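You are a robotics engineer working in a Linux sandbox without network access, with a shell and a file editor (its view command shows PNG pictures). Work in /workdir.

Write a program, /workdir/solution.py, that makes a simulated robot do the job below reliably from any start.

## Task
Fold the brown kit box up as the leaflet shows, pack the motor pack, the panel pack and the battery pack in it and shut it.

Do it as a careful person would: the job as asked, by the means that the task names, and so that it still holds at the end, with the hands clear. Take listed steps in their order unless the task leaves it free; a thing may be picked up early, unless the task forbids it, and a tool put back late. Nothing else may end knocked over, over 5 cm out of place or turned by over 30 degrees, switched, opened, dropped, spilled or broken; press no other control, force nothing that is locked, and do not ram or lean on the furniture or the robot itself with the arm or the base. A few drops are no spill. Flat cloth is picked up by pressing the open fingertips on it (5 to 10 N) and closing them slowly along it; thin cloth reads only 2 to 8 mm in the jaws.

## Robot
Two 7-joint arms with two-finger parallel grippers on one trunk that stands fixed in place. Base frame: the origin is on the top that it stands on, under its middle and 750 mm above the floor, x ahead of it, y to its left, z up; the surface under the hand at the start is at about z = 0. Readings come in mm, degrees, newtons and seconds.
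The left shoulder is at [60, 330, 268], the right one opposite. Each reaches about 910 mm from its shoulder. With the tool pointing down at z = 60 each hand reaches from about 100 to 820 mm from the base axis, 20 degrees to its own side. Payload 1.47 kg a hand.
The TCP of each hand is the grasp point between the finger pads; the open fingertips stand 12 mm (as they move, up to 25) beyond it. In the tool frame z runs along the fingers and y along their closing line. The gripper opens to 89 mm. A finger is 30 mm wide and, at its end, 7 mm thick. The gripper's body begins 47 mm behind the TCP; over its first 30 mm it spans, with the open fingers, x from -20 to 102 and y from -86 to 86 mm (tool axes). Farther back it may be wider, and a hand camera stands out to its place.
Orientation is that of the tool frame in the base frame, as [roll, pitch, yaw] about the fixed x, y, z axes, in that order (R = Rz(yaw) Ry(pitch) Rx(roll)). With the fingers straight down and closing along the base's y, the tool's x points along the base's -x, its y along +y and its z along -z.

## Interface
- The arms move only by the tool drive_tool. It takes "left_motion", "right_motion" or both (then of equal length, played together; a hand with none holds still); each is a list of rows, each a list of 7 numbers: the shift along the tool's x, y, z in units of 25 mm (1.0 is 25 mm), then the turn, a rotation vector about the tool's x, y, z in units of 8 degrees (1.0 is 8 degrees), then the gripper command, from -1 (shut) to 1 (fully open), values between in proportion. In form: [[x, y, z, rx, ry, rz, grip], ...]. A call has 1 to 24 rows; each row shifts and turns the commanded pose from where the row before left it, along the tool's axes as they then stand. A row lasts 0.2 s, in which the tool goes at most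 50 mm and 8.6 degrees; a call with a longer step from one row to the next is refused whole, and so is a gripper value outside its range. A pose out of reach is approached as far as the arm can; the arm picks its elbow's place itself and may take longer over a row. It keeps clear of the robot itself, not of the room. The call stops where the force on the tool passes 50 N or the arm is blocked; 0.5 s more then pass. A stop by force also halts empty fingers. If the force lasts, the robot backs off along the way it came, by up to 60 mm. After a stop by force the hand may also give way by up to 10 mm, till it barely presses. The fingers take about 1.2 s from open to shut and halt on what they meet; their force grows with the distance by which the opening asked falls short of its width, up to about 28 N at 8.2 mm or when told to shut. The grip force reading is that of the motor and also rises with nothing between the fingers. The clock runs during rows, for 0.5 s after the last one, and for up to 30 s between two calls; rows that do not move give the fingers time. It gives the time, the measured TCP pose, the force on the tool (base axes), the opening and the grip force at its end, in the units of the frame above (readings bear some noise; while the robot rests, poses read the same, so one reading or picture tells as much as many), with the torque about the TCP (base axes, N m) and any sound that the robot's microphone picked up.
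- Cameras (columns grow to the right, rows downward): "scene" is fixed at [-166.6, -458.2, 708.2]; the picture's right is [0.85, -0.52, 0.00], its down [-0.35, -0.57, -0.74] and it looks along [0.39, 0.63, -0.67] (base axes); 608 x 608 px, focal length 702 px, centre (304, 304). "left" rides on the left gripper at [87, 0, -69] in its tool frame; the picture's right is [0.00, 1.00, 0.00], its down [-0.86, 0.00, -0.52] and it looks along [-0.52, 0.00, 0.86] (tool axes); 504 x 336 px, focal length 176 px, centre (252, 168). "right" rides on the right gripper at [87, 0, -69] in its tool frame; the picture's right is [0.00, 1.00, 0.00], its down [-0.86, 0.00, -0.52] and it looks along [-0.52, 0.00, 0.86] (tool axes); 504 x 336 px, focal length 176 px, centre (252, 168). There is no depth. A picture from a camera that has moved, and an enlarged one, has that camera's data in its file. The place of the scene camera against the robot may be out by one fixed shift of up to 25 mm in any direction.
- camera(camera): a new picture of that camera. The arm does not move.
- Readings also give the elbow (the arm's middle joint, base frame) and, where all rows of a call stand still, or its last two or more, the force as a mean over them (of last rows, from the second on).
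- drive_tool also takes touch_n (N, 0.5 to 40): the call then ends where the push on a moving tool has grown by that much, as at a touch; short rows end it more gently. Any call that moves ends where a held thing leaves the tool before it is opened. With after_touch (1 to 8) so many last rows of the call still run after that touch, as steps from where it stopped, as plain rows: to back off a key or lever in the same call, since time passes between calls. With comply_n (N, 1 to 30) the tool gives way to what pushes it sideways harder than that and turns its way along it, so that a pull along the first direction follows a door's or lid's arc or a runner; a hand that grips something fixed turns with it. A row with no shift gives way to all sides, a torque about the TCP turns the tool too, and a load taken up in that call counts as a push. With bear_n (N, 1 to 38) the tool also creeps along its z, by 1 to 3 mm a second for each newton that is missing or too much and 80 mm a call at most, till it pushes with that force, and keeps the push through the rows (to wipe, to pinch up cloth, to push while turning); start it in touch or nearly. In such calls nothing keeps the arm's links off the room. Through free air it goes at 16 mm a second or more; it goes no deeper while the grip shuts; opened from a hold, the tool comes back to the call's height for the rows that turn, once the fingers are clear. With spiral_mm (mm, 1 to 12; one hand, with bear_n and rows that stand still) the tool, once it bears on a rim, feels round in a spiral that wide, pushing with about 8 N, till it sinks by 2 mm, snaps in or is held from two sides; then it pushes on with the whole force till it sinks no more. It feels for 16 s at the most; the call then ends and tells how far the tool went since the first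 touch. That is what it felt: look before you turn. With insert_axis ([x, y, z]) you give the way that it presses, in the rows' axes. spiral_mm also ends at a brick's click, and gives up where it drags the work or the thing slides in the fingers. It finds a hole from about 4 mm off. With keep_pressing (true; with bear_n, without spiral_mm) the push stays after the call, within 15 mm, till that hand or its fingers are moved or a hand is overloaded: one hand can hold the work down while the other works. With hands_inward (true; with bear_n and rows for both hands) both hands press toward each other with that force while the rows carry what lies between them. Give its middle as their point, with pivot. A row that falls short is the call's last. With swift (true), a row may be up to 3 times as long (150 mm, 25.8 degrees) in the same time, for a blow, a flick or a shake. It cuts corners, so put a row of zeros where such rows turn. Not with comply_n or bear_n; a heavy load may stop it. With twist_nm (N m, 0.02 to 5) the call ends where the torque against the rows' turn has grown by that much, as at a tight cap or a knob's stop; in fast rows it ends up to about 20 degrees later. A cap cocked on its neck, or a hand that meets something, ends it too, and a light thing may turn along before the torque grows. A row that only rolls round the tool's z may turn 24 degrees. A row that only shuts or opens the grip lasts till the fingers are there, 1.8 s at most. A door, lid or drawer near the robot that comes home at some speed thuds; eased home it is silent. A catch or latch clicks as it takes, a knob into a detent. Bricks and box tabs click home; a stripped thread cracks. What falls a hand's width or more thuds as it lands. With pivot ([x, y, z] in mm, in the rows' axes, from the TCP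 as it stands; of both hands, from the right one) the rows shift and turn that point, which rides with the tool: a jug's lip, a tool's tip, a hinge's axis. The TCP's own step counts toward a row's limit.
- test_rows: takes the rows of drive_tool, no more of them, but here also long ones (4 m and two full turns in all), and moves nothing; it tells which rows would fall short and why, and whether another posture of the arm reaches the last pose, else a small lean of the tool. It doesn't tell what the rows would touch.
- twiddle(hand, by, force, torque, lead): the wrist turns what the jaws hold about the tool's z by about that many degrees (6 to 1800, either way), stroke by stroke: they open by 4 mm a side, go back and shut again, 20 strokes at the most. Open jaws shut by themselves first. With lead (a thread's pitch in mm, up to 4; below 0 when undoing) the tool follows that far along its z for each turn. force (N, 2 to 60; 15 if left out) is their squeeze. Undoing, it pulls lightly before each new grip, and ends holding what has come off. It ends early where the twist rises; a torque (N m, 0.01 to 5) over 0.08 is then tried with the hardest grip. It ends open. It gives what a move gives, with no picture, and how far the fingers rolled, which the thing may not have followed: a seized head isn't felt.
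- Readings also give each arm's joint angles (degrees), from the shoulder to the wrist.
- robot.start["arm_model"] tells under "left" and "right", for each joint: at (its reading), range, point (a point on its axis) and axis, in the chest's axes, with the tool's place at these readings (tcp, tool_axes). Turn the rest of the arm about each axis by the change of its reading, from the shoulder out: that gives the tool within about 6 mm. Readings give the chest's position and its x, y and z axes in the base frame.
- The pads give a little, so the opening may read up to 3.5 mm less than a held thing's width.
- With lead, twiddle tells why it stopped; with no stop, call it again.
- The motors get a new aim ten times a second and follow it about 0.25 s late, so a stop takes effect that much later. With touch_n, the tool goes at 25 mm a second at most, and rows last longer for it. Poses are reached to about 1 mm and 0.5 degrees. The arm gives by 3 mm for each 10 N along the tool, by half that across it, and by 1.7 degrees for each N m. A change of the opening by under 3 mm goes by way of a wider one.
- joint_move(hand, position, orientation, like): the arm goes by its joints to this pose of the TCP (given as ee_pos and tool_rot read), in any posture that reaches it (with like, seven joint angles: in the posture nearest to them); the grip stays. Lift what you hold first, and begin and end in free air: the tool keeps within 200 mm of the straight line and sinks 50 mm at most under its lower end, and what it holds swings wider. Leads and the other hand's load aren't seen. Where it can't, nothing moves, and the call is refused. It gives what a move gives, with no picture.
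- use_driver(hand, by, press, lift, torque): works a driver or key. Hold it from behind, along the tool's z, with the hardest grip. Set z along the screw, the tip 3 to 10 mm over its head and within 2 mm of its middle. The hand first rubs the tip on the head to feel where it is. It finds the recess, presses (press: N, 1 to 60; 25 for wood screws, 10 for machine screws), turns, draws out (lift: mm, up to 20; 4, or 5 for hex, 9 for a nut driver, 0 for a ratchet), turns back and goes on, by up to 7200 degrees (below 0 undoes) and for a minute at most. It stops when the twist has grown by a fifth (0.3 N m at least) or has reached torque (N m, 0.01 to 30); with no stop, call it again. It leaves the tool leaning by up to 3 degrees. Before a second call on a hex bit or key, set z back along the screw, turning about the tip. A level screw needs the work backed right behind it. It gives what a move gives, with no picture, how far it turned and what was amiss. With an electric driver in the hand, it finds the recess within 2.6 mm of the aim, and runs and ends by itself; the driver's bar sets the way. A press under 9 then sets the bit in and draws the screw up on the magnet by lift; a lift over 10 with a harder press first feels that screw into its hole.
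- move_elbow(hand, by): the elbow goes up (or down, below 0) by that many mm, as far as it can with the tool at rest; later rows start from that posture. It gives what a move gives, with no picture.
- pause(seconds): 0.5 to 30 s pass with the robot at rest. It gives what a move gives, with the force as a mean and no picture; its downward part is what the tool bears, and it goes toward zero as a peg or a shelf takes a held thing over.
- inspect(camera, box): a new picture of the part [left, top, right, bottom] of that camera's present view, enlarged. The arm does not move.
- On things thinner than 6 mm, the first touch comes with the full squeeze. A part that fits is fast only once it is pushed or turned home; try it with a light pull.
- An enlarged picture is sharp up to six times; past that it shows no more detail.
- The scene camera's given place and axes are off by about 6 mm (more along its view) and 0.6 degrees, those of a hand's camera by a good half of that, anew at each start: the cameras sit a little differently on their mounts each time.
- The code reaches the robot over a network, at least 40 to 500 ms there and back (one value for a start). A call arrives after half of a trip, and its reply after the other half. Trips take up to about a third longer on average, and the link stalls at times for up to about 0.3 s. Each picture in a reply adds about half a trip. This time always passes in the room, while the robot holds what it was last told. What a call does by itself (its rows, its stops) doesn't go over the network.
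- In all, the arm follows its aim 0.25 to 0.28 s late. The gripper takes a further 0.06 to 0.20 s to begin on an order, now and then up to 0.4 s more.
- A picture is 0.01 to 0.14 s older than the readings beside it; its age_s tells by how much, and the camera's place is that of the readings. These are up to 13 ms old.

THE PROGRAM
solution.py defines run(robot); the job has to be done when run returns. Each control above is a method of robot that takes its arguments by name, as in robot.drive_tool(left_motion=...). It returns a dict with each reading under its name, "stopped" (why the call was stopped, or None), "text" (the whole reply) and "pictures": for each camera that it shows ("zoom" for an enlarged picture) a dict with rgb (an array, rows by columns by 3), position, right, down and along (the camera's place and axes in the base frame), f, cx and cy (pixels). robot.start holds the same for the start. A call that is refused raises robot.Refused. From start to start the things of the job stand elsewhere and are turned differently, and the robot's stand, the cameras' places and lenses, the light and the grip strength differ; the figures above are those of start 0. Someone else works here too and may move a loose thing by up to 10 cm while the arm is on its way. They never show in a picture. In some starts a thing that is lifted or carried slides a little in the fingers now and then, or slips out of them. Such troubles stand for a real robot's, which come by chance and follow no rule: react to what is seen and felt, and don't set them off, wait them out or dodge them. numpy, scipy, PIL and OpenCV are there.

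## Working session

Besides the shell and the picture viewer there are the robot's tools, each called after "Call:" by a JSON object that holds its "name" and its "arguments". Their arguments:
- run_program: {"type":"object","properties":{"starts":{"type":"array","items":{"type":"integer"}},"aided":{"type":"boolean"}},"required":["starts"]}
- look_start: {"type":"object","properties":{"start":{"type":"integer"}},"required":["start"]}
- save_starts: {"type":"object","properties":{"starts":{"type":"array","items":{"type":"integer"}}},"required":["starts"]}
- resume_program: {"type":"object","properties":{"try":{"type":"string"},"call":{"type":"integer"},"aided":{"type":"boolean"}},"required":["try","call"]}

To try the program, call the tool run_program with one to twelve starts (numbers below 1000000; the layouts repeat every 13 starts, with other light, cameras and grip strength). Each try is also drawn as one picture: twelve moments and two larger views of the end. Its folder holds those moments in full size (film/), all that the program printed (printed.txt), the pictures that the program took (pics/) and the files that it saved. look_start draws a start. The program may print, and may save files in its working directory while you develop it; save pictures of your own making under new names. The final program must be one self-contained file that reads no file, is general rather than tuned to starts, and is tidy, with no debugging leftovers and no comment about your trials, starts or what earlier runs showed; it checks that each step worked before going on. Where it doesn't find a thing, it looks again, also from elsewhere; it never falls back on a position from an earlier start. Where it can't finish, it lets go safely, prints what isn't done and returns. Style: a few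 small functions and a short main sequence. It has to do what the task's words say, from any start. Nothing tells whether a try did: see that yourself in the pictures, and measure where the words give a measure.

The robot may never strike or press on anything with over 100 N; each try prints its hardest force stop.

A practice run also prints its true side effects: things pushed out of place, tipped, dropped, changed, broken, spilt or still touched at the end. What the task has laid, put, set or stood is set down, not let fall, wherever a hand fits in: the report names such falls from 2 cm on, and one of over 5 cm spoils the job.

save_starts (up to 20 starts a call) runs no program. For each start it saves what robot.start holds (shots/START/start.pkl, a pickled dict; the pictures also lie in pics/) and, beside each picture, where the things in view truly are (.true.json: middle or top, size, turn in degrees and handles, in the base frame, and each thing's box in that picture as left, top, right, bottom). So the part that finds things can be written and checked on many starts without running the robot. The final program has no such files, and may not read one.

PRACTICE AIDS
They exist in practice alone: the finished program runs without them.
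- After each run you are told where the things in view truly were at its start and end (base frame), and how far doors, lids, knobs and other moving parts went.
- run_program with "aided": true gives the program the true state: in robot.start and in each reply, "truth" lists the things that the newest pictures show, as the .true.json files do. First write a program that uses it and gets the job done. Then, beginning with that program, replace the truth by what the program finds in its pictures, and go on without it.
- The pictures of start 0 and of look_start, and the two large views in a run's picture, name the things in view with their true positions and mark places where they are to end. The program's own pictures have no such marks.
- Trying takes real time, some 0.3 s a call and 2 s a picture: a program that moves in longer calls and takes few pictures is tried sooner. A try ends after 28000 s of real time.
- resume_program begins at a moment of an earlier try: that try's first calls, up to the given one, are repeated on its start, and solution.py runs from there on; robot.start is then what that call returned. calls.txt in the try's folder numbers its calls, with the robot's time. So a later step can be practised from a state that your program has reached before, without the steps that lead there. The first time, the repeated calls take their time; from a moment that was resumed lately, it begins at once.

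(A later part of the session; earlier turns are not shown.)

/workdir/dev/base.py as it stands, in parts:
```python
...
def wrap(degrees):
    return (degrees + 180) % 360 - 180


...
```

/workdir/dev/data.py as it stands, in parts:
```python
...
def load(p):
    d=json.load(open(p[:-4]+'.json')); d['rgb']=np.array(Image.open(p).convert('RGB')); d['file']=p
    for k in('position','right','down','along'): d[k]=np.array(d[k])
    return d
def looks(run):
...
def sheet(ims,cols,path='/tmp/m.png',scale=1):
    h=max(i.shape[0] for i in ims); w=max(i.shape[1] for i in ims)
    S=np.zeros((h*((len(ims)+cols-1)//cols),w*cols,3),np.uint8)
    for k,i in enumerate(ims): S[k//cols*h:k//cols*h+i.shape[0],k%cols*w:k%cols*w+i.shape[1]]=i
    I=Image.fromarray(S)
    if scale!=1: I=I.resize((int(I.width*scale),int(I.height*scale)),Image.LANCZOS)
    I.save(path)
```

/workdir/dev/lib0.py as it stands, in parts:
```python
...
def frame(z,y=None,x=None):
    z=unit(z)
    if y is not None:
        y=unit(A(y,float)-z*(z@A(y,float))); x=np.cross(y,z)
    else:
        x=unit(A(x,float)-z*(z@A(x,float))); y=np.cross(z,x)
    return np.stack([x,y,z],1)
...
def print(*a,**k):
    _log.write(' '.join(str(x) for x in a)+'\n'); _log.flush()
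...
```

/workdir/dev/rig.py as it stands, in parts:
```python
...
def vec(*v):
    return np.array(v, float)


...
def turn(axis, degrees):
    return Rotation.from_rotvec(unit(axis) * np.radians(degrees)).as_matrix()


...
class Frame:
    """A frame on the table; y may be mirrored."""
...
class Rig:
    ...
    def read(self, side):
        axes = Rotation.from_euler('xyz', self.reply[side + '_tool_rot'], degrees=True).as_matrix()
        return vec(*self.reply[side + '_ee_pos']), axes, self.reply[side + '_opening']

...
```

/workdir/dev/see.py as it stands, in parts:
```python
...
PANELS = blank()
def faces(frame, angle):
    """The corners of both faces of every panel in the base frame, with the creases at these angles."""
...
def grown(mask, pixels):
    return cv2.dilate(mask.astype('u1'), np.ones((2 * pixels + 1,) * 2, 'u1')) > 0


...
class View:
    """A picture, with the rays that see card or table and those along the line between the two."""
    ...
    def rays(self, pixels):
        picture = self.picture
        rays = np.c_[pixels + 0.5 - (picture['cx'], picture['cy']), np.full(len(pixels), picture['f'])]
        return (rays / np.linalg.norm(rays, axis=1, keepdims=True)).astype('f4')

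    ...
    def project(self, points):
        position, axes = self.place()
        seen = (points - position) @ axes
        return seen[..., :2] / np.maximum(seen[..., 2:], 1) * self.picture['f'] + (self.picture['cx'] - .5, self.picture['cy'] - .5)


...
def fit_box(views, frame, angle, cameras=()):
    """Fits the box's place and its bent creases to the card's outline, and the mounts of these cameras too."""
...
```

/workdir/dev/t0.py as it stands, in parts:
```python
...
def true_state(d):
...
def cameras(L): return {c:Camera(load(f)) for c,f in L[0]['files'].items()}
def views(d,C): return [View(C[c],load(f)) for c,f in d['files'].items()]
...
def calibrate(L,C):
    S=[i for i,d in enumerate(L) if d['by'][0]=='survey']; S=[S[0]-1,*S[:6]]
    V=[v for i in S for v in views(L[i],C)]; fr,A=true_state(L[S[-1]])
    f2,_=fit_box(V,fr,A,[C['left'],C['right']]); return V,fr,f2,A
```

```bash
cd /workdir; cat dev/see.py dev/data.py dev/t0.py; cat /tmp/b.py
```

```text
def across(*rows):
    """An outline that is the same on both sides of x = 0, from rows of (half width, y)."""
    return [*rows, *[(-x, y) for x, y in rows[::-1]]]


def blank():
    """The panels: what each hangs on, a point of its crease, the way out from there, its flat outline."""
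    panels = {'floor': (None, (0, 71.7), -Y, across((96.3, 71.7), (96.3, -71.5))),
              'front wall': ('floor', (0, -71.5), -Y, across((98, -71.5), (98, -119.3))),
              'wall top': ('front wall', (0, -119.3), -Y, across((95.5, -119.3), (95, -126.3))),
              'inner wall': ('wall top', (0, -126.3), -Y, across((95, -126.3), (92, -172.6))),
              'back wall': (None, (0, 71.7), Y, across((95, 71.7), (95, 119.9))),
              'lid': ('back wall', (0, 119.9), Y, across((92, 119.9), (92, 252.6))),
              'flap': ('lid', (0, 252.6), Y, across((88, 252.6), (76, 293)))}
    for name, side in (('far ', 1), ('near ', -1)):
        for part, parent, crease, out, outline in (
                ('side', 'floor', (96.3, 0), X, [(96.3, -68.5), (145, -68.5), (145, 68.5), (96.3, 68.5)]),
                ('front ear', name + 'side', (0, -68.2), -Y, [(100, -68.2), (143.7, -68.2), (143.7, -108), (134, -127.5), (100, -127.5)]),
                ('back ear', name + 'side', (0, 68.2), Y, [(99, 68.2), (143.7, 68.2), (143.7, 105), (134, 124.7), (99, 124.7)]),
                ('tab', 'inner wall', (0, -172), -Y, [(35, -172), (72, -172), (69, -175.8), (38, -175.8)]),
                ('wing', 'lid', (92, 0), X, [(92, 126), (107, 131.5), (120, 146), (132.3, 171), (132.3, 231.5), (92, 248)])):
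            panels[name + part] = parent, np.multiply(crease, (side, 1)), out * (side, 1, 1), np.multiply(outline, (side, 1))
    return {name: (parent, vec(*crease, 1.5), np.cross(out, Z), np.array([[(*outline[min(i, len(outline) - 1)], z) for i in range(6)] for z in (0, 3)]))
            for name, (parent, crease, out, outline) in panels.items()}


PANELS = blank()


def faces(frame, angle):
    """The corners of both faces of every panel in the base frame, with the creases at these angles."""
    placed, corners = {None: (frame.axes, frame.origin)}, []
    swings = Rotation.from_rotvec([axis * angle[name] for name, (_, _, axis, _) in PANELS.items()], degrees=True).as_matrix()
    for swing, (name, (parent, crease, _, flat)) in zip(swings, PANELS.items()):
        axes, origin = placed[parent]
        placed[name] = axes @ swing, origin + axes @ (crease - swing @ crease)
        corners += [*(flat @ placed[name][0].T + placed[name][1])]
    return np.array(corners)


def outside(corners, rays):
    """By what angle each ray from the origin misses the convex faces; below 0 where it hits one."""
    fences = np.cross(corners, np.roll(corners, 1, 1))
    fences *= -np.sign(np.einsum('fki,fi->f', fences, corners.mean(1)))[:, None, None]
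    size = np.linalg.norm(fences, axis=2, keepdims=True)
    fences = np.where(size > 1e-6, fences, fences[:, :1]) / np.where(size > 1e-6, size, size[:, :1])
    return (fences.astype('f4') @ rays.T).max(1).min(0)


def grown(mask, pixels):
    return cv2.dilate(mask.astype('u1'), np.ones((2 * pixels + 1,) * 2, 'u1')) > 0


class Camera:
    """A camera's colour cast, taken from the green table, and how it sits on its mount."""

    def __init__(self, picture):
        rgb = picture['rgb'].reshape(-1, 3) + 1.0
        r, b = (rgb[:, ::2] / rgb[:, 1:2]).T
        self.green = np.median((rgb / rgb[:, 1:2])[(r > .6) & (r < .86) & (b > .7) & (b < 1) & (rgb[:, 1] > 50)], 0)
        self.mount = np.zeros(6)


class View:
    """A picture, with the rays that see card or table and those along the line between the two."""

    def __init__(self, camera, picture):
        self.camera, self.picture = camera, picture
        self.rgb = cv2.GaussianBlur(picture['rgb'].astype('f4'), (0, 0), 0.6) / camera.green.astype('f4') + 1
        r, g, b = self.rgb.transpose(2, 0, 1)
        card = (r - b > .48 * g) & (r > 1.42 * g) & (r < 2.1 * g) & (b > .5 * g) & (g > 20)
        table = (abs(r - g) < .13 * g) & (abs(b - g) < .13 * g) & (g > 28)
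        self.label = card.astype('f4') - table
        rows, columns = np.nonzero(self.label[1::3, 1::3])
        self.spots, self.signs = self.rays(np.c_[columns, rows] * 3 + 1), self.label[1::3, 1::3][rows, columns]
        self.rim = self.contour(r - g, grown(card, 2) & grown(table, 2))

    def contour(self, signal, where):
        """The rays where a signal falls to half of its strength nearby."""
        level, points = signal - cv2.dilate(signal, np.ones((5, 5), 'u1')) / 2, []
        for step in ((0, 1), (1, 0)):
            beside = np.roll(level, np.negative(step), (0, 1))
            crossed = where & (level * beside < 0)
            points += [np.argwhere(crossed) + np.outer(level[crossed] / (level - beside)[crossed], step)]
        return self.rays(np.concatenate(points)[:, ::-1])

    def rays(self, pixels):
        picture = self.picture
        rays = np.c_[pixels + 0.5 - (picture['cx'], picture['cy']), np.full(len(pixels), picture['f'])]
        return (rays / np.linalg.norm(rays, axis=1, keepdims=True)).astype('f4')

    def place(self):
        axes = np.stack([self.picture[name] for name in ('right', 'down', 'along')], 1)
        mount = self.camera.mount
        return self.picture['position'] + axes @ mount[:3], axes @ Rotation.from_rotvec(mount[3:], degrees=True).as_matrix()

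    def miss(self, corners, rays):
        """By about how many pixels the rays miss these faces."""
        position, axes = self.place()
        return outside((corners - position) @ axes, rays) * self.picture['f']

    def project(self, points):
        position, axes = self.place()
        seen = (points - position) @ axes
        return seen[..., :2] / np.maximum(seen[..., 2:], 1) * self.picture['f'] + (self.picture['cx'] - .5, self.picture['cy'] - .5)


def settle(misses, spread, scales=(4, 1.5, 0.6)):
    """The changes, each expected within its spread, that bring most of the misses to zero."""
    change, spread = np.zeros(len(spread)), np.array(spread, float)
    for scale in np.repeat(scales, 3):
        now = misses(change * spread)
        slopes = np.stack([misses((change + step) * spread) - now for step in np.diag(np.minimum(.1, .3 / spread))], 1) / np.minimum(.1, .3 / spread)
        weighted = slopes.T / (1 + (now / scale) ** 2) ** 2 / 4
        change -= np.linalg.solve(weighted @ slopes + np.eye(len(spread)), weighted @ now + change)
    return change * spread


def fit_box(views, frame, angle, cameras=()):
    """Fits the box's place and its bent creases to the card's outline, and the mounts of these cameras too."""
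    bent = [name for name in angle if angle[name]]
    mounts = [camera.mount for camera in cameras]
    rims = [view.rim[abs(view.miss(faces(frame, angle), view.rim)) < 15] for view in views]

    def changed(by):
        for camera, mount, more in zip(cameras, mounts, by[3 + len(bent):].reshape(-1, 6)):
            camera.mount = mount + more
        return (Frame(*(frame.origin[:2] + by[:2]), frame.yaw + by[2], frame.mirror),
                {**angle, **{name: angle[name] + more for name, more in zip(bent, by[3:])}})

    def misses(by):
        corners = faces(*changed(by))
        return np.concatenate([view.miss(corners, rim) for view, rim in zip(views, rims)])
    return changed(settle(misses, [20, 20, 10] + [2 if name == 'floor' else 5 for name in bent] + [4, 4, 4, .4, .4, .4] * len(cameras)))
import json,glob,os,numpy as np
from PIL import Image
def load(p):
    d=json.load(open(p[:-4]+'.json')); d['rgb']=np.array(Image.open(p).convert('RGB')); d['file']=p
    for k in('position','right','down','along'): d[k]=np.array(d[k])
    return d
def looks(run):
    fs=[f for f in sorted(glob.glob(f'/workdir/runs/{run}/pics/*.png'),key=lambda f:int(os.path.basename(f).split('_')[0])) if not os.path.basename(f).startswith('000')]
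    out=[];i=0
    for l in open(f'/workdir/runs/{run}/looks.jsonl'):
        d=json.loads(l); P={}
        for cam,pos in d['pics'].items():
            if i>=len(fs): return out
            assert fs[i].endswith(cam+'.png'),(fs[i],cam)
            P[cam]=fs[i]; i+=1
        d['files']=P; out.append(d)
    return out
def sheet(ims,cols,path='/tmp/m.png',scale=1):
    h=max(i.shape[0] for i in ims); w=max(i.shape[1] for i in ims)
    S=np.zeros((h*((len(ims)+cols-1)//cols),w*cols,3),np.uint8)
    for k,i in enumerate(ims): S[k//cols*h:k//cols*h+i.shape[0],k%cols*w:k%cols*w+i.shape[1]]=i
    I=Image.fromarray(S)
    if scale!=1: I=I.resize((int(I.width*scale),int(I.height*scale)),Image.LANCZOS)
    I.save(path)
import sys; sys.path.insert(0,'/workdir/dev')
from data import *
import cv2,time,collections
np.set_printoptions(precision=1,suppress=True,linewidth=200)
for f in('rig','base','see'): exec(open(f'/workdir/dev/{f}.py').read())
def true_state(d):
    T=d['truth']; t=T['brown kit box']; m=1 if cos(t['yaw'])>0 else -1
    fr=Frame(t['centre'][0],t['centre'][1],wrap(t['yaw']-(180 if m<0 else 0)),m); A={n:0 for n in PANELS}
    for n,t2 in T.items():
        if 'now' in t2:
            w=n.replace('lid wing','wing').replace('lid flap','flap').split()
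            if w[0] in('left','right'): w[0]='far' if (w[0]=='right')==(m>0) else 'near'
            A[' '.join(w)]=t2['now'] if abs(t2['now'])>2 else 0
    A['floor']=t['tilt']; A['back wall']=A['back wall']-t['tilt'] if A['back wall']>t['tilt']+3 else 0
    return fr,A
def cameras(L): return {c:Camera(load(f)) for c,f in L[0]['files'].items()}
def views(d,C): return [View(C[c],load(f)) for c,f in d['files'].items()]
def draw(v,corners,k=3,box=None):
    im=cv2.resize(v.picture['rgb'],None,fx=k,fy=k,interpolation=cv2.INTER_CUBIC)
    for f in v.project(corners): cv2.polylines(im,[np.round(((f+.5)*k-.5)*16).astype(np.int32)],True,(255,255,0),1,cv2.LINE_AA,4)
    p=v.rim[:,:2]/v.rim[:,2:]*v.picture['f']+(v.picture['cx'],v.picture['cy'])
    for q in p*k: im[min(int(q[1]),im.shape[0]-1),min(int(q[0]),im.shape[1]-1)]=(255,0,0)
    return im
def calibrate(L,C):
    S=[i for i,d in enumerate(L) if d['by'][0]=='survey']; S=[S[0]-1,*S[:6]]
    V=[v for i in S for v in views(L[i],C)]; fr,A=true_state(L[S[-1]])
    f2,_=fit_box(V,fr,A,[C['left'],C['right']]); return V,fr,f2,A
exec(open('/workdir/dev/t0.py').read())
rng=np.random.default_rng(0); E=collections.defaultdict(list); EA=collections.defaultdict(lambda:collections.defaultdict(list))
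for r in sorted(glob.glob('/workdir/runs/05[79]*')):
    r=os.path.basename(r); L=looks(r); C=cameras(L)
    if len(L)<20: continue
    V,fr,f2,A=calibrate(L,C); m=fr.mirror; E['0 calib'].append([*(f2.origin-fr.origin)[:2]*[1,m],(f2.yaw-fr.yaw)*m,0])
    last='flat'
    for d in L[1:]:
        if d['tag']!='look' or d['by'][0]=='survey': continue
        if d['by'][0]=='look_round' and d['panels']: last=d['panels'][-1]
        if last=='lid': break
        key=(last+('' if d['panels'] else ' +')) if d['by'][0]=='look_round' else '>'+d['by'][0]
        fr,A=true_state(d); f0=Frame(*(fr.origin[:2]+rng.normal(0,3,2)),fr.yaw+rng.normal(0,1.5),m)
        A0={n:(a+rng.normal(0,3) if a else 0) for n,a in A.items()}; A0['floor']=2 if A['floor'] else 0
        V=views(d,C); f2,A2=fit_box(V,f0,A0); ms=np.concatenate([v.miss(faces(f2,A2),v.rim) for v in V])
        E[key].append([*(f2.origin-fr.origin)[:2]*[1,m],(f2.yaw-fr.yaw)*m,np.sum(abs(ms)<1)])
        for n in A:
            if A[n]: EA[key][n].append(A2[n]-A[n])
for k,v in E.items():
    v=np.array(v); print(f'{k:18}',len(v),'mean',v.mean(0)[:3],'sd',v.std(0)[:3],'max',abs(v).max(0)[:3],'n',int(v[:,3].min()),' '.join(f"{''.join(w[0] for w in n.split())}{np.mean(e):+.0f}/{np.std(e):.0f}" for n,e in EA[k].items() if abs(np.mean(e))>3 or np.std(e)>4))
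```

```bash
cd /workdir; ls runs | tail -22; cat > /tmp/a.py <<'E'
exec(open('/workdir/dev/t0.py').read())
ims=[]
for r in ('059_start2','059_start9','059_start11'):
    L=looks(r); d=L[0]; print(r,d['tag'],d['files'].keys())
    for c in('scene','left','right'):
        im=load(d['files'][c])['rgb']
        ims.append(cv2.resize(im,(336,336)) if c=='scene' else im)
sheet(ims,3)
L=looks('059_start0'); print([ (d['tag'],d['by'][0],''.join(k[0] for k in d['files'])) for d in L])
E
python3 /tmp/a.py
```

```text
055_start2
055_start3
055_start5
055_start7
055_start8
055_start9
056_start0
056_start10
056_start2
057_start0
057_start10
057_start12
057_start4
057_start6
057_start7
058_start0
059_start0
059_start11
059_start12
059_start2
059_start5
059_start9
059_start2 locate dict_keys(['scene', 'left', 'right'])
059_start9 locate dict_keys(['scene', 'left', 'right'])
059_start11 locate dict_keys(['scene', 'left', 'right'])
[('locate', 'find_blank', 'slr'), ('look', 'look_round', 'lr'), ('look', 'look_round', 'lr'), ('look', 'look_round', 'lr'), ('look', 'survey', 'r'), ('look', 'survey', 'r'), ('look', 'survey', 'r'), ('look', 'survey', 'l'), ('look', 'survey', 'l'), ('look', 'survey', 'l'), ('look', 'look_round', 'lr'), ('look', 'far_side', 'lr'), ('look', 'look_round', 'lr'), ('look', 'look_round', 'lr'), ('look', 'near_side', 'lr'), ('look', 'look_round', 'lr'), ('look', 'front_wall', 'lr'), ('look', 'look_round', 'lr'), ('look', 'roll_wall', 'lr'), ('look', 'lock_tabs', 'lr'), ('look', 'look_round', 'lr'), ('look', 'look_round', 'lr'), ('look', 'back_ears', 'lr'), ('look', 'look_round', 'lr'), ('pack', 'clear_the_way', 'r'), ('pack', 'clear_the_way', 'r'), ('pack', 'clear_the_way', 'r'), ('look', 'look_round', 'lr'), ('look', 'look_round', 'lr'), ('look', 'look_round', 'lr'),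 ('look', 'look_round', 'lr'), ('look', 'look_round', 'lr'), ('look', 'look_round', 'lr'), ('look', 'look_round', 'lr'), ('pack', 'packed', 'r'), ('pack', 'search_pack', 'r'), ('pack', 'search_pack', 'r'), ('pack', 'move_pack', 'r'), ('pack', 'move_pack', 'r'), ('look', 'move_pack', 'lr'), ('pack', 'packed', 'r'), ('pack', 'packed', 'r'), ('pack', 'search_pack', 'r'), ('pack', 'move_pack', 'r'), ('pack', 'move_pack', 'r'), ('look', 'move_pack', 'lr'), ('pack', 'packed', 'r'), ('pack', 'packed', 'r'), ('pack', 'search_pack', 'r'), ('pack', 'move_pack', 'r'), ('pack', 'move_pack', 'r'), ('look', 'move_pack', 'lr'), ('pack', 'packed', 'r'), ('look', 'look_round', 'lr'), ('look', 'look_round', 'lr'), ('look', 'look_round', 'lr'), ('look', 'look_round', 'lr')]
```

View /tmp/m.png

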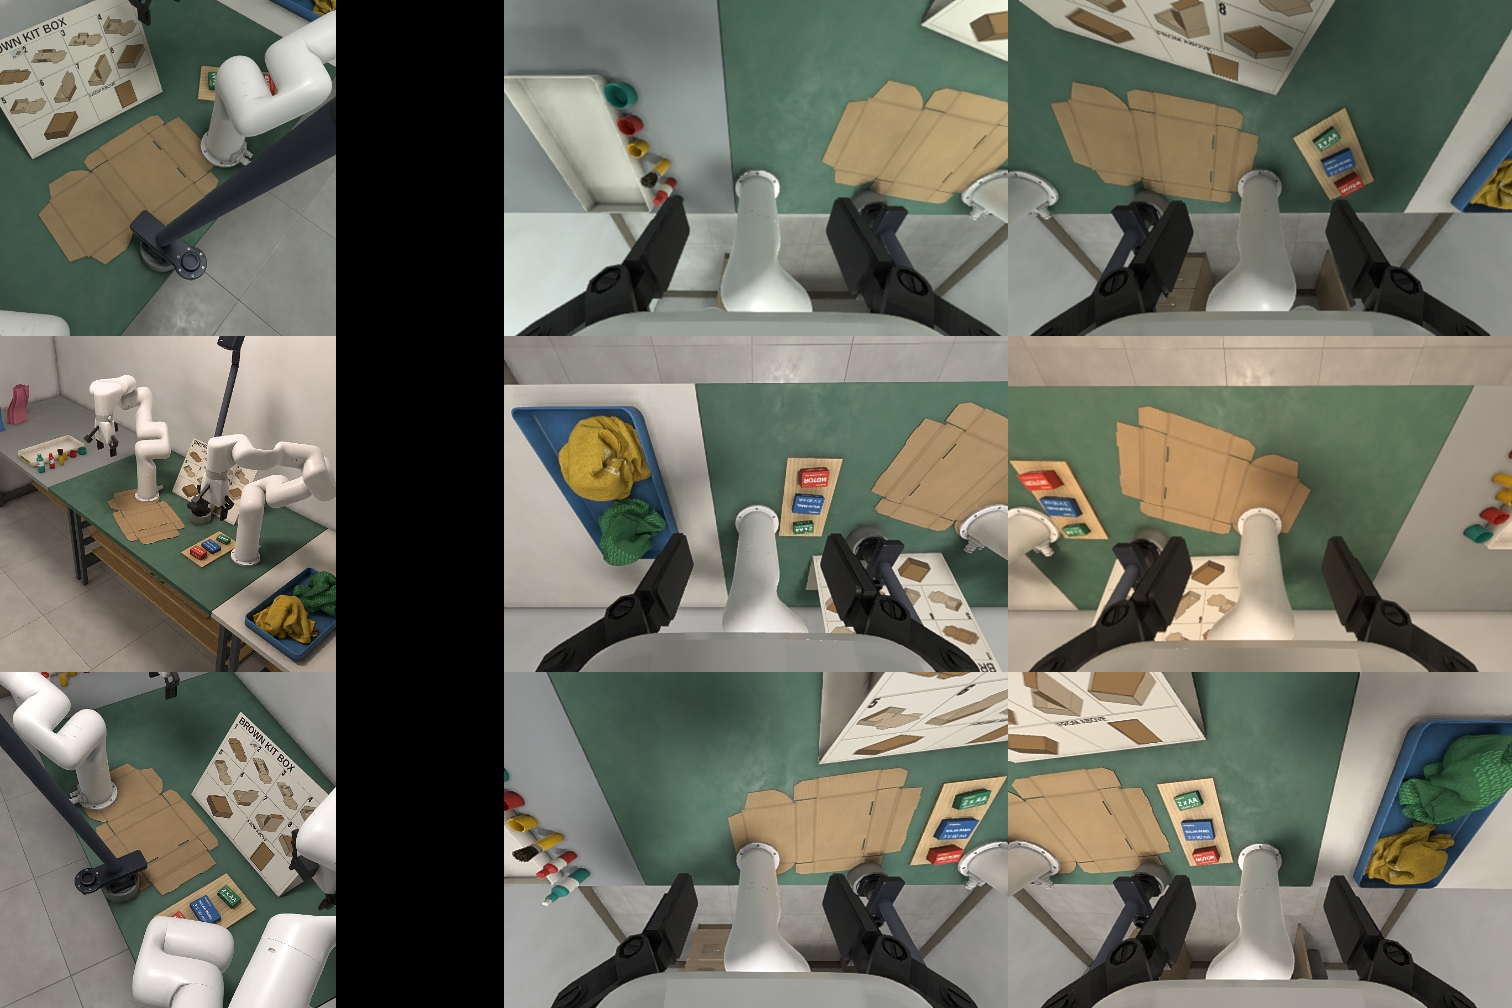

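```bash
cd /workdir; cp dev/see.py dev/old/see_v1.py; python3 - <<'E'
s=open('dev/see.py').read()
s=s.replace('''        rows, columns = np.nonzero(self.label[1::3, 1::3])
        self.spots, self.signs = self.rays(np.c_[columns, rows] * 3 + 1), self.label[1::3, 1::3][rows, columns]
''','')
s=s.replace('"""A picture, with the rays that see card or table and those along the line between the two."""','"""A picture, labelled card (1) or table (-1), with the rays along the line between the two."""')
s=s.replace('''self.picture['cy'] - .5)

''','''self.picture['cy'] - .5)

    def covered(self, corners):
        """The mask of the pixels that show these faces."""
        mask = np.zeros(self.label.shape, 'u1')
        for face in np.int32(self.project(corners).clip(-4000, 4000) * 4):
            cv2.fillConvexPoly(mask, face, 1, shift=2)
        return mask > 0


def climb(score, state, steps):
    """Changes the state in ever smaller steps for as long as its score grows."""
    best = score(state)
    for scale in (16, 8, 4, 2, 1):
        before = None
        while before != best:
            before = best
            for step in (*np.diag(steps), *-np.diag(steps)):
                while (value := score(state + scale * step)) > best:
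                    best, state = value, state + scale * step
    return best, state

''',1)
s+='''

def search_box(views, frames, angle, expected):
    """The place, and the angles of the expected creases, at which the box covers most card and least table."""
    def unpack(state):
        return Frame(*state[:3], frames[0].mirror), {**angle, **dict(zip(expected, state[3:]))}

    def score(state):
        corners = faces(*unpack(state))
        odd = abs(state[3:] - list(expected.values())).sum() + 100 * np.maximum(0, abs(state[3:] - 50) - 65).sum()
        return sum(view.label[view.covered(corners)].sum() for view in views) - 1.5 * odd
    starts = {(*frame.origin[:2], frame.yaw, *[guess[name] for name in expected]) for frame in frames for guess in (angle, expected)}
    return unpack(max((climb(score, vec(*start), [2, 2, 1] + [2] * len(expected)) for start in starts), key=lambda found: found[0])[1])
'''
open('dev/see.py','w').write(s)
E
cat > /tmp/c.py <<'E'
exec(open('/workdir/dev/t0.py').read())
for r in sorted(glob.glob('/workdir/runs/05[679]*')):
    r=os.path.basename(r); L=looks(r); C=cameras(L); d=L[0]
    V=[View(C[c],load(f)) for c,f in d['files'].items() if c!='scene']; fr,A=true_state(d)
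    t=time.time(); A={n:0 for n in PANELS}
    f,_=search_box(V,[Frame(150,y,yaw) for y in(-150,150) for yaw in range(0,360,60)],A,{})
    t=time.time()-t
    f2,_=fit_box(V,f,A); y0=fr.yaw+(180 if fr.mirror<0 else 0)
    cov=[v.label[v.covered(faces(f2,A))] for v in V]
    print(r,(f.origin-fr.origin)[:2],round(wrap(f.yaw-y0)),(f2.origin-fr.origin)[:2],round(wrap(f2.yaw-y0),1),'%.1fs'%t,[(int((c>0).sum()),int((c<0).sum()),len(c)) for c in cov])
E
python3 /tmp/c.py
```

```text
056_start0 [-7.  2.] 0 [-6.1  0.2] -0.0 0.6s [(14794, 0, 16112), (10984, 91, 12411)]
056_start10 [1. 0.] 0 [ 2.1 -1.6] 0.3 0.7s [(7397, 145, 10123), (10221, 0, 12707)]
056_start2 [ 2. -1.] 1 [0.7 0.6] 0.4 0.7s [(16095, 173, 16853), (16516, 37, 17234)]
057_start0 [-7.  0.] 0 [-6.   0.2] -0.0 0.7s [(14779, 0, 16072), (10998, 57, 12367)]
057_start10 [-1.  0.] 1 [ 2.  -1.4] 0.4 0.7s [(7385, 173, 10159), (10233, 0, 12695)]
057_start12 [ 1. -1.] 0 [-0.9  0.9] 0.1 0.7s [(10025, 68, 12602), (10326, 49, 12585)]
057_start4 [-2.  4.] 0 [-1.  4.] 0.5 0.6s [(15910, 107, 16939), (16409, 77, 17202)]
057_start6 [-2. -2.] 0 [-2.2  0.1] -0.2 0.5s [(12476, 0, 14026), (11694, 62, 13325)]
057_start7 [0. 2.] 0 [-1.1  2.2] 0.1 0.5s [(7755, 137, 10876), (9404, 5, 12284)]
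059_start0 [-7.  0.] 0 [-5.9  0.2] 0.1 0.6s [(14783, 0, 16160), (10992, 80, 12388)]
059_start11 [-2. -3.] 0 [-2.5 -3.5] 0.2 0.5s [(13764, 82, 15797), (12295, 110, 14140)]
059_start12 [ 1. -1.] 1 [-1.   0.6] 0.2 0.6s [(10092, 56, 12664), (10347, 37, 12602)]
059_start2 [ 2. -1.] 1 [ 0.6 -0.4] 0.3 0.5s [(16068, 134, 16790), (16477, 59, 17264)]
059_start5 [-1. -1.] 0 [-1.9  0.2] -0.3 0.5s [(16194, 3, 17199), (10561, 38, 11670)]
059_start9 [-1.  1.] 0 [-2.7  2.4] 0.6 0.5s [(11853, 252, 13748), (15545, 1, 17292)]
```

```bash
cd /workdir; cat > /tmp/c.py <<'E'
exec(open('/workdir/dev/t0.py').read())
EXP={'far front ear':{'far side':72,'far front ear':76,'far back ear':-12},
'near front ear':{'near side':72,'near front ear':76,'near back ear':-12},
'front wall':{'front wall':40,'wall top':9,'inner wall':20},
'inner wall':{'front wall':89,'wall top':87,'inner wall':92,'far side':90,'near side':90,'far front ear':90,'near front ear':90},
'far back ear':{'near back ear':93,'far back ear':93},'near wing':{'near wing':94},'far wing':{'far wing':94},'flap':{'flap':65},
'back wall':{'back wall':29,'lid':7},'lid':{'back wall':89,'lid':92,'flap':86}}
rng=np.random.default_rng(0); E=collections.defaultdict(list)
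for r in sorted(glob.glob('/workdir/runs/05[79]*')):
    r=os.path.basename(r); L=looks(r); C=cameras(L)
    if len(L)<20: continue
    calibrate(L,C); prev=None
    for d in L[1:]:
        if d['tag']!='look' or d['by'][0]!='look_round': continue
        if d['panels']:
            k=d['panels'][-1]; ex=EXP[k]; _,A0=true_state(prev)
            for kind,dd in(('ok',d),('not done',prev)):
                fr,A=true_state(dd); V=views(dd,C); sh=rng.normal(0,1,2); sh*=rng.choice([3,100])/np.linalg.norm(sh)
                t=time.time()
                f,B=search_box(V,[Frame(*(fr.origin[:2]+sh),fr.yaw+rng.normal(0,np.linalg.norm(sh)/8),fr.mirror)],A0,ex)
                f2,B2=fit_box(V,f,B); t=time.time()-t
                e=[*(f2.origin-fr.origin)[:2],f2.yaw-fr.yaw]; ea=[B2[n]-A[n] for n in ex]
                E[k,kind].append([*e,*ea,t])
                if abs(np.array(e)).max()>3.5 or abs(np.array(ea)).max()>15: print(r,k,kind,np.array(e),np.round([A[n] for n in ex]),np.round([B[n] for n in ex]),np.round([B2[n] for n in ex]))
        prev=d
for k,v in E.items():
    v=np.array(v); print(k,len(v),'med',np.median(v,0),'max',abs(v).max(0))
E
python3 /tmp/c.py
```

```text
057_start0 far back ear ok [-1.1 -0.3  0.2] [ 0. 76.] [ -8. 104.] [ -2. 100.]
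057_start0 inner wall ok [153.4 -27.5  56.8] [89. 88. 91. 89. 90. 90. 90.] [ 52.   4.  -7.  23. 115.  89.  91.] [ 52.   4.  -7.  23. 108.  89.  91.]Traceback (most recent call last):
  File "/tmp/c.py", line 16, in <module>
    k=d['panels'][-1]; ex=EXP[k]; _,A0=true_state(prev)
                          ~~~^^^
KeyError: 'near back ear'
```

```bash
cd /workdir; sed -i "s/ex=EXP\[k\]/k=k.replace('near back','far back'); ex=EXP[k]/" /tmp/c.py; sed -i "s/\[Frame(\*(fr.origin\[:2\]+sh),fr.yaw+rng.normal(0,np.linalg.norm(sh)\/8),fr.mirror)\]/[Frame(*(fr.origin[:2]+sh+o),fr.yaw+dy,fr.mirror) for dy in [rng.normal(0,np.linalg.norm(sh)\/8)] for o in ((0,0),(70,0),(-70,0),(0,70),(0,-70))]/" /tmp/c.py; python3 /tmp/c.py 2>&1 | cut -c1-220
cat > /tmp/d.py <<'E'
exec(open('/workdir/dev/t0.py').read())
ims=[]
for r in ('059_start0','059_start9','059_start11','057_start10','057_start7','059_start5'):
    L=looks(r); C=cameras(L); d=[d for d in L if d['tag']=='look' and d['panels'] and d['panels'][-1]=='inner wall'][0]
    v=views(d,C)[1]; im=v.picture['rgb'].copy(); im[v.label>0]=(255,160,0); im[v.label<0]=(0,80,0); ims.append(im)
sheet(ims,3)
E
python3 /tmp/d.py
```

```text
057_start0 far back ear ok [-1.1 -0.3  0.2] [ 0. 76.] [-8. 98.] [-2. 94.]
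057_start0 inner wall ok [172.   47.9  83.8] [89. 88. 91. 89. 90. 90. 90.] [54.  6. -5.  1. 69. 55. 91.] [54.  6. -5.  1. 75. 55. 91.]
057_start0 far back ear not done [ 0.1 -0.7 -0.3] [-12.  75.] [-12.  93.] [-12.  93.]
057_start0 lid ok [  65.9 -162.7   20.5] [49. 45. 35.] [ 25. -12.  21.] [ 25. -14.  21.]
057_start0 lid ok [ 0.2  0.4 -0.2] [90. 48. 33.] [49. 49. 29.] [51. 46. 33.]
057_start0 lid ok [ 1.5  8.5 -0.4] [40. 48. 42.] [50. 45. 19.] [52. 40. 20.]
057_start0 lid not done [ 0.7 -0.5 -0.3] [18. 47. 35.] [26. 47. 85.] [30. 45. 85.]
057_start10 far back ear ok [ 0.9 -1.   0.4] [ 0. 75.] [-7. 95.] [-3. 92.]
057_start10 front wall ok [ 2.5 -0.4 -0.6] [41.  8. 22.] [56.  5.  4.] [54.  6.  5.]
057_start10 inner wall not done [ 1.  -0.1 -0.3] [41.  8. 22. 72. 68. 76. 75.] [39. -6. 38. 72. 68. 84. 79.] [41. -5. 38. 71. 69. 84. 77.]
057_start10 far back ear not done [ 0.7 -0.6 -0.1] [-11.  75.] [-11.  93.] [-11.  93.]
057_start10 lid not done [ 0.9 -0.3  0.4] [25. 12. 63.] [25. 12. 79.] [25. 11. 78.]
057_start10 lid ok [ 1.1 -2.2  0.5] [90. 48. 34.] [50. 46. 36.] [51. 47. 34.]
057_start10 lid ok [-1.3  3.9 -0.2] [21. 53. 44.] [13. 62. 32.] [16. 59. 33.]
057_start10 lid not done [ 0.7 24.   0. ] [13. 46. 36.] [13. 46. 44.] [16. 44. 47.]
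057_start4 far back ear ok [-1.   0.3 -0.3] [ 0. 74.] [-6. 94.] [-4. 92.]
057_start4 front wall not done [-0.6  0.   0.4] [0 0 0] [ -2. -15.  20.] [ -0. -16.  19.]
057_start4 inner wall not done [-0.8  0.2 -0.3] [40.  7. 22. 71. 72. 76. 76.] [ 37. -15.  52.  70.  76.  86.  82.] [ 40. -18.  49.  72.  72.  85.  79.]
057_start4 far back ear not done [-1.9  0.7 -0. ] [-10.  74.] [-6. 92.] [-10.  92.]
057_start4 lid not done [-0.9  0.3 -0.2] [34.  0. 65.] [34.  0. 85.] [33.  0. 85.]
057_start4 lid ok [-1.6 -0.2  0. ] [90. 48. 33.] [50. 46. 38.] [49. 48. 34.]
057_start4 lid not done [-1.6  1.8 -0.3] [12. 47. 34.] [20. 47. 84.] [28. 40. 84.]
057_start6 far back ear ok [-0.1  0.4  0.2] [ 0. 59.] [ -8. 102.] [-2. 98.]
057_start6 front wall not done [-0.5 -0.7  0. ] [0 0 0] [-4. -9. 20.] [ -2. -10.  19.]
057_start6 far back ear ok [-0.7 -0.3 -0.1] [-14.  59.] [-14.  92.] [-15.  92.]
057_start6 far back ear not done [-0.5 -0.8  0.4] [-14.  58.] [-14.  92.] [-15.  92.]
057_start6 far back ear not done [-0.7 -0.3 -0.1] [-14.  59.] [-14.  93.] [-15.  93.]
057_start6 lid ok [ 2.3 -8.9  0.5] [50. 47. 35.] [65. 32. 32.] [59. 39. 32.]
057_start6 lid not done [ 0.5 -0.8 -0.3] [33.  0. 64.] [33.  0. 90.] [32.  0. 91.]
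057_start6 lid not done [-1.   0.7  0.2] [16. 45. 37.] [24. 45. 87.] [27. 43. 87.]
057_start7 far back ear ok [-0.4 -1.  -0.1] [ 0. 75.] [-6. 96.] [-2. 94.]
057_start7 inner wall not done [-0.4 -0.8  0.7] [40.  6. 25. 70. 69. 75. 75.] [ 33. -15.  54.  70.  68.  80.  76.] [ 39. -17.  51.  69.  70.  80.  76.]
057_start7 far back ear not done [-0.3 -0.8  0.1] [-12.  74.] [-12.  92.] [-13.  92.]
057_start7 lid ok [ 2.2 -8.3  0.7] [50. 46. 41.] [65. 30. 48.] [61. 34. 40.]
057_start7 lid not done [ 0.9 -0.6  0.1] [33.  0. 66.] [33.  0. 86.] [33.  0. 85.]
057_start7 lid ok [ 0.1 -2.8  0.5] [90. 48. 38.] [55. 44. 32.] [52. 46. 38.]
057_start7 lid ok [-2.3  7.9  0.4] [20. 51. 71.] [ 9. 47. 84.] [12. 53. 84.]
057_start7 lid not done [ 0.3 -0.4  0.3] [ 9. 47. 42.] [17. 47. 84.] [23. 44. 83.]
059_start0 inner wall ok [169.4  37.5  81.3] [89. 87. 92. 89. 90. 90. 90.] [49. -2.  8.  3. 80. 46. 90.] [49. -2.  8.  3. 85. 46. 90.]
059_start0 far back ear not done [-0.4 -0.9 -0.1] [-13. -10.] [-13.  92.] [-14.  92.]
059_start0 lid ok [  67.3 -117.9   27.7] [48. 29. 67.] [ 33.  -2. -13.] [ 32.  -3. -13.]
059_start0 lid ok [  67.5 -165.6   22.8] [88. 95. 84.] [ 21. -11.  87.] [ 23. -15.  82.]
059_start11 lid ok [  4.1 -77.7   7.2] [44. 14. 63.] [34.  0.  9.] [33.  0.  9.]
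059_start11 lid not done [ 0.  -0.6 -0.1] [34.  0. 65.] [34.  0. 85.] [33.  0. 85.]
059_start11 lid ok [ -9.5 -44.8  -0.1] [44. 30. 65.] [43. 13. 27.] [46. 12. 23.]
059_start11 lid ok [  -7.5 -173.9    0.3] [88. 95. 84.] [-15.  36.  86.] [-22.  33.  86.]
059_start12 front wall ok [-0.   0.5  0.4] [39.  7. 25.] [38. 24.  8.] [36. 25.  9.]
059_start12 front wall not done [ 0.9 -0.4  0.3] [0 0 0] [-8.  1. 20.] [-6. -1. 17.]
059_start12 lid not done [ 1.4 -1.   0.1] [33.  0. 65.] [33.  0. 85.] [32.  0. 85.]
059_start2 lid ok [ 3.5  6.  -0.3] [44. 13. 67.] [ 61. -12.  77.] [59. -5. 78.]
059_start2 lid not done [-0.4  0.9  0.1] [33.  0. 67.] [25. 12. 89.] [29.  6. 89.]
059_start5 lid ok [-20.6 -66.1   0.5] [43. 13. 64.] [33.  0. 20.] [32.  0. 17.]
059_start5 lid not done [ 1.  -0.1  0.1] [33.  0. 64.] [33.  0. 90.] [33.  0. 91.]
059_start5 lid ok [-27.2 -68.   -0.3] [45. 15. 64.] [19. 13. 20.] [20. 14. 25.]
059_start5 lid ok [ 4.9 11.6 -0.4] [49. 43. 68.] [77. 15. 44.] [67. 25. 51.]
059_start5 lid not done [1.6 1.7 0.1] [45. 15. 64.] [45. 15. 86.] [46. 13. 86.]
059_start9 lid ok [-18.3  69.6  -3.9] [44. 13. 66.] [33.  0.  4.] [34.  0.  6.]
059_start9 lid not done [-0.4  0.2  0.2] [33.  0. 66.] [33. -2. 86.] [34. -2. 86.]
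059_start9 lid ok [-23.1  69.2  -0.1] [45. 14. 66.] [ 7. 28. 18.] [10. 28. 15.]
('far back ear', 'ok') 18 med [-0.3 -0.3 -0.1 -1.   1.5  0.8] max [ 1.4  1.4  0.4  4.  38.8  1.3]
('far back ear', 'not done') 18 med [-0.4 -0.7  0.  -0.5  0.7  0.8] max [  1.9   1.1   0.6   2.1 102.    1.1]
('near front ear', 'ok') 11 med [-0.1 -0.5  0.2  0.7  0.6 -0.9  1.2] max [1.1 1.7 0.4 1.4 3.8 1.8 2.1]
('near front ear', 'not done') 11 med [ 0.1 -0.2  0.   1.   0.  -1.3  1. ] max [1.6 1.1 0.3 2.3 1.3 2.3 1.4]
('front wall', 'ok') 11 med [-0.  -0.4 -0.3  0.   1.4 -2.   1.2] max [ 2.5  2.   0.7 12.1 17.5 16.8  1.5]
('front wall', 'not done') 11 med [-0.2 -0.5  0.2 -1.6  1.4 10.4  1. ] max [ 1.   1.9  0.4  6.5 15.6 19.4  1.5]
('inner wall', 'ok') 11 med [ 0.5 -0.3  0.1 -0.4 -1.1  0.4  0.5 -0.   0.4  0.4  1.7] max [172.   47.9  83.8  40.1  89.   95.4  87.8  15.2  44.    0.8   3.6]
('inner wall', 'not done') 11 med [-0.4 -0.7 -0.3 -1.5 -0.3  4.5 -0.3  0.8  7.9  3.8  2.1] max [ 1.3  1.7  0.7  4.5 24.5 26.1  1.9  2.3 13.2  8.8  3.4]
('near wing', 'ok') 11 med [-0.4 -0.3  0.  -0.1  0.7] max [1.7 1.4 0.7 0.6 1.3]
('near wing', 'not done') 11 med [-0.7 -0.2  0.1  1.6  0.8] max [1.4 1.3 0.3 8.8 1.3]
('far wing', 'ok') 12 med [-0.3 -0.4 -0.   0.2  0.9] max [1.1 1.8 0.4 1.9 2.1]
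('far wing', 'not done') 12 med [-0.7 -0.3 -0.   2.2  0.7] max [1.7 1.4 0.7 6.8 1.1]
('flap', 'ok') 11 med [-0.3  0.2  0.1 -0.3  0.7] max [1.3 1.8 0.5 4.7 1.2]
('flap', 'not done') 11 med [-0.1 -0.5 -0.   2.3  0.6] max [1.1 1.3 0.4 3.8 1.6]
('back wall', 'ok') 11 med [ 0.  -0.2  0.1 -0.3  0.   0.9] max [1.6 1.1 0.5 3.9 5.8 1.7]
('back wall', 'not done') 11 med [-0.2  0.   0.1  0.   0.   0.8] max [1.3 1.6 0.5 2.3 4.4 1.5]
('lid', 'ok') 31 med [ 0.1 -0.2  0.  -2.5 -1.4 -2.2  1. ] max [ 67.5 173.9  27.7 109.1 110.1  79.3   1.8]
('lid', 'not done') 31 med [ 0.   0.   0.1  0.5 -0.7 13.6  1.1] max [ 1.6 24.   0.5 15.7  7.8 50.   1.7]
('far front ear', 'ok') 6 med [-0.6 -0.5  0.1  0.6  1.8 -0.5  1. ] max [1.5 1.8 0.4 1.6 2.2 0.7 1.2]
('far front ear', 'not done') 6 med [-0.6 -0.4 -0.2  0.   1.1 -0.4  1.1] max [1.2 1.2 0.4 0.6 1.9 1.9 1.5]
```

View /tmp/m.png

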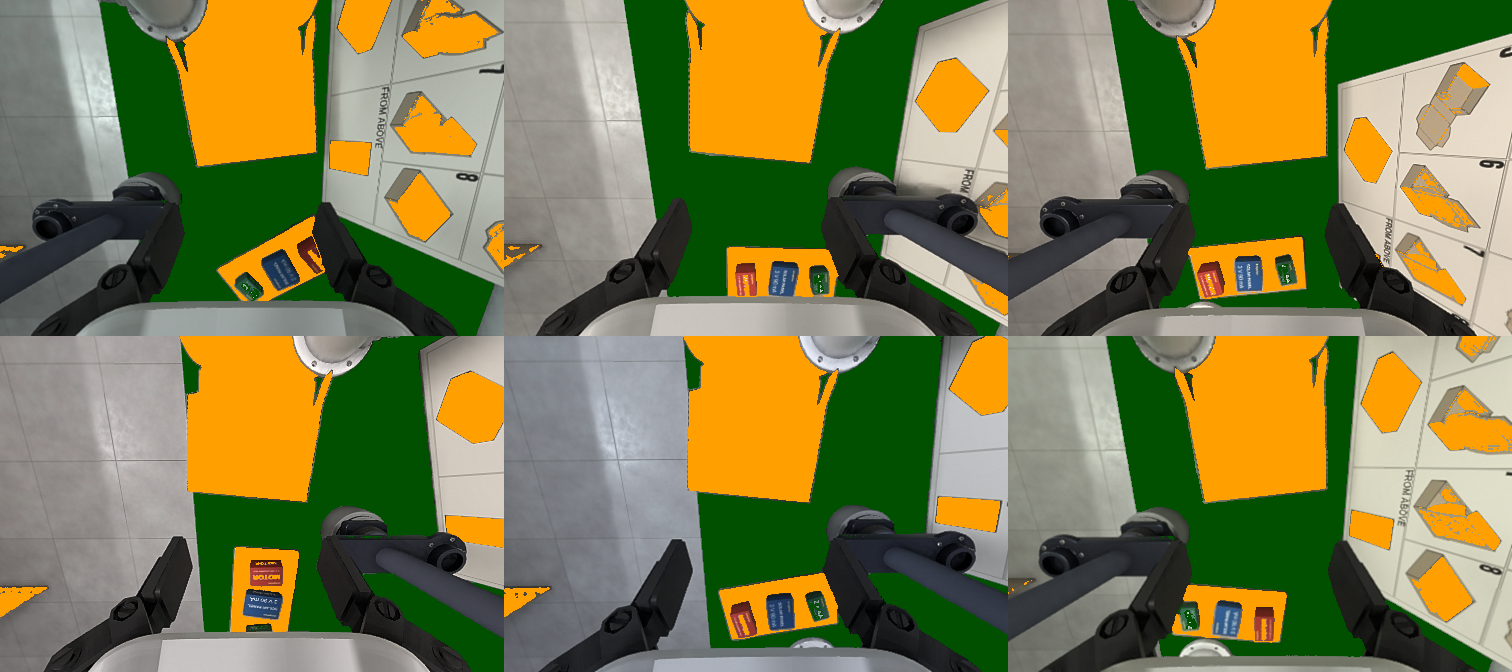

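```bash
cd /workdir; cat > /tmp/d.py <<'E'
exec(open('/workdir/dev/t0.py').read())
np.set_printoptions(precision=2)
for r in ('059_start0','059_start9','059_start11','057_start10','057_start7','059_start5'):
    L=looks(r); C=cameras(L); d=[d for d in L if d['tag']=='look' and d['panels'] and d['panels'][-1]=='back wall'][0]
    fr,A=true_state(d); t=d['truth']['pack board']
    B=np.array([vec(*t['centre'])+turn(Z,t['yaw'])@(vec(a,b,.5)*t['size']) for a,b in((-.5,-.5),(.5,-.5),(.5,.5),(-.5,.5))])[None]
    for v in views(d,C):
        box=v.covered(faces(fr,A)); b=v.covered(B)&~grown(box,3)&(v.label>0); box=~grown(~box,2)&(v.label>0); o=[]
        for m in(box,b):
            p=v.rgb[m]
            if len(p)<50: continue
            o+=['r/g',np.percentile(p[:,0]/p[:,1],[5,50,95]),'b/g',np.percentile(p[:,2]/p[:,1],[5,50,95]),'g',np.percentile(p[:,1],[5,50,95]).astype(int),'|']
        print(r[4:],*o)
E
python3 /tmp/d.py
```

```text
start0 r/g [1.58 1.61 1.76] b/g [0.71 0.83 0.87] g [ 35  68 107] | r/g [1.48 1.57 1.92] b/g [0.83 0.86 0.99] g [ 54 103 136] |
start0 r/g [1.54 1.56 1.69] b/g [0.73 0.84 0.87] g [ 38  90 116] | r/g [1.45 1.5  1.6 ] b/g [0.82 0.85 0.93] g [ 60 106 143] |
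start9 r/g [1.57 1.62 1.8 ] b/g [0.69 0.83 0.87] g [ 46  86 129] | r/g [1.46 1.55 1.89] b/g [0.84 0.87 0.97] g [ 83 132 166] |
start9 r/g [1.55 1.58 1.72] b/g [0.74 0.85 0.87] g [ 44 106 135] | r/g [1.46 1.52 1.72] b/g [0.83 0.86 0.95] g [ 92 129 173] |
start11 r/g [1.55 1.61 1.78] b/g [0.69 0.81 0.87] g [ 43  81 149] | r/g [1.45 1.52 1.73] b/g [0.83 0.86 0.94] g [ 85 134 177] |
start11 r/g [1.53 1.57 1.74] b/g [0.71 0.84 0.87] g [ 37  97 129] | r/g [1.45 1.5  1.76] b/g [0.83 0.86 0.95] g [ 80 124 162] |
start10 r/g [1.59 1.63 1.82] b/g [0.68 0.84 0.87] g [ 36  76 118] | r/g [1.46 1.54 1.56] b/g [0.83 0.86 0.92] g [ 90 133 155] |
start10 r/g [1.57 1.6  1.78] b/g [0.7  0.85 0.88] g [ 35  90 116] | r/g [1.45 1.54 1.57] b/g [0.83 0.86 0.93] g [ 86 120 159] |
start7 r/g [1.6  1.63 1.76] b/g [0.73 0.84 0.87] g [ 44  82 127] | r/g [1.47 1.57 1.92] b/g [0.84 0.86 0.96] g [ 81 132 168] |
start7 r/g [1.58 1.61 1.75] b/g [0.75 0.85 0.88] g [ 37  88 115] | r/g [1.47 1.55 1.75] b/g [0.84 0.86 0.94] g [ 69 107 151] |
start5 r/g [1.57 1.61 1.75] b/g [0.7  0.82 0.87] g [ 46  88 152] | r/g [1.48 1.56 1.76] b/g [0.84 0.87 0.94] g [ 89 148 192] |
start5 r/g [1.54 1.56 1.69] b/g [0.72 0.84 0.86] g [ 38  96 125] | r/g [1.46 1.5  1.7 ] b/g [0.82 0.85 0.92] g [ 82 130 158] |
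```

```bash
cd /workdir; cat > /tmp/d.py <<'E'
exec(open('/workdir/dev/t0.py').read())
np.set_printoptions(precision=2)
SZ={'motor pack':(62,40,28),'panel pack':(74,52,18),'battery pack':(56,33,19)}
ims=[]
for r in ('059_start0','059_start9','059_start2','057_start10'):
    L=looks(r); C=cameras(L)
    for n in SZ:
        d=[d for d in L if d['tag']=='pack' and d['name']==n and d['by'][0]=='move_pack'][-1]
        v=views(d,C)[0]; R,G,B=v.rgb.transpose(2,0,1)
        m={'motor pack':(R>2.3*G)&(B>.8*G),'panel pack':(B>1.25*G)&(B>1.35*R),'battery pack':(R<.82*G)&(B<1.05*G)}[n]&(G>8)
        im=v.picture['rgb'].copy(); im[m&~(~grown(~m,1))]=(255,255,0); ims.append(im)
sheet(ims,3)
E
python3 /tmp/d.py
```

```text
(no output)
```

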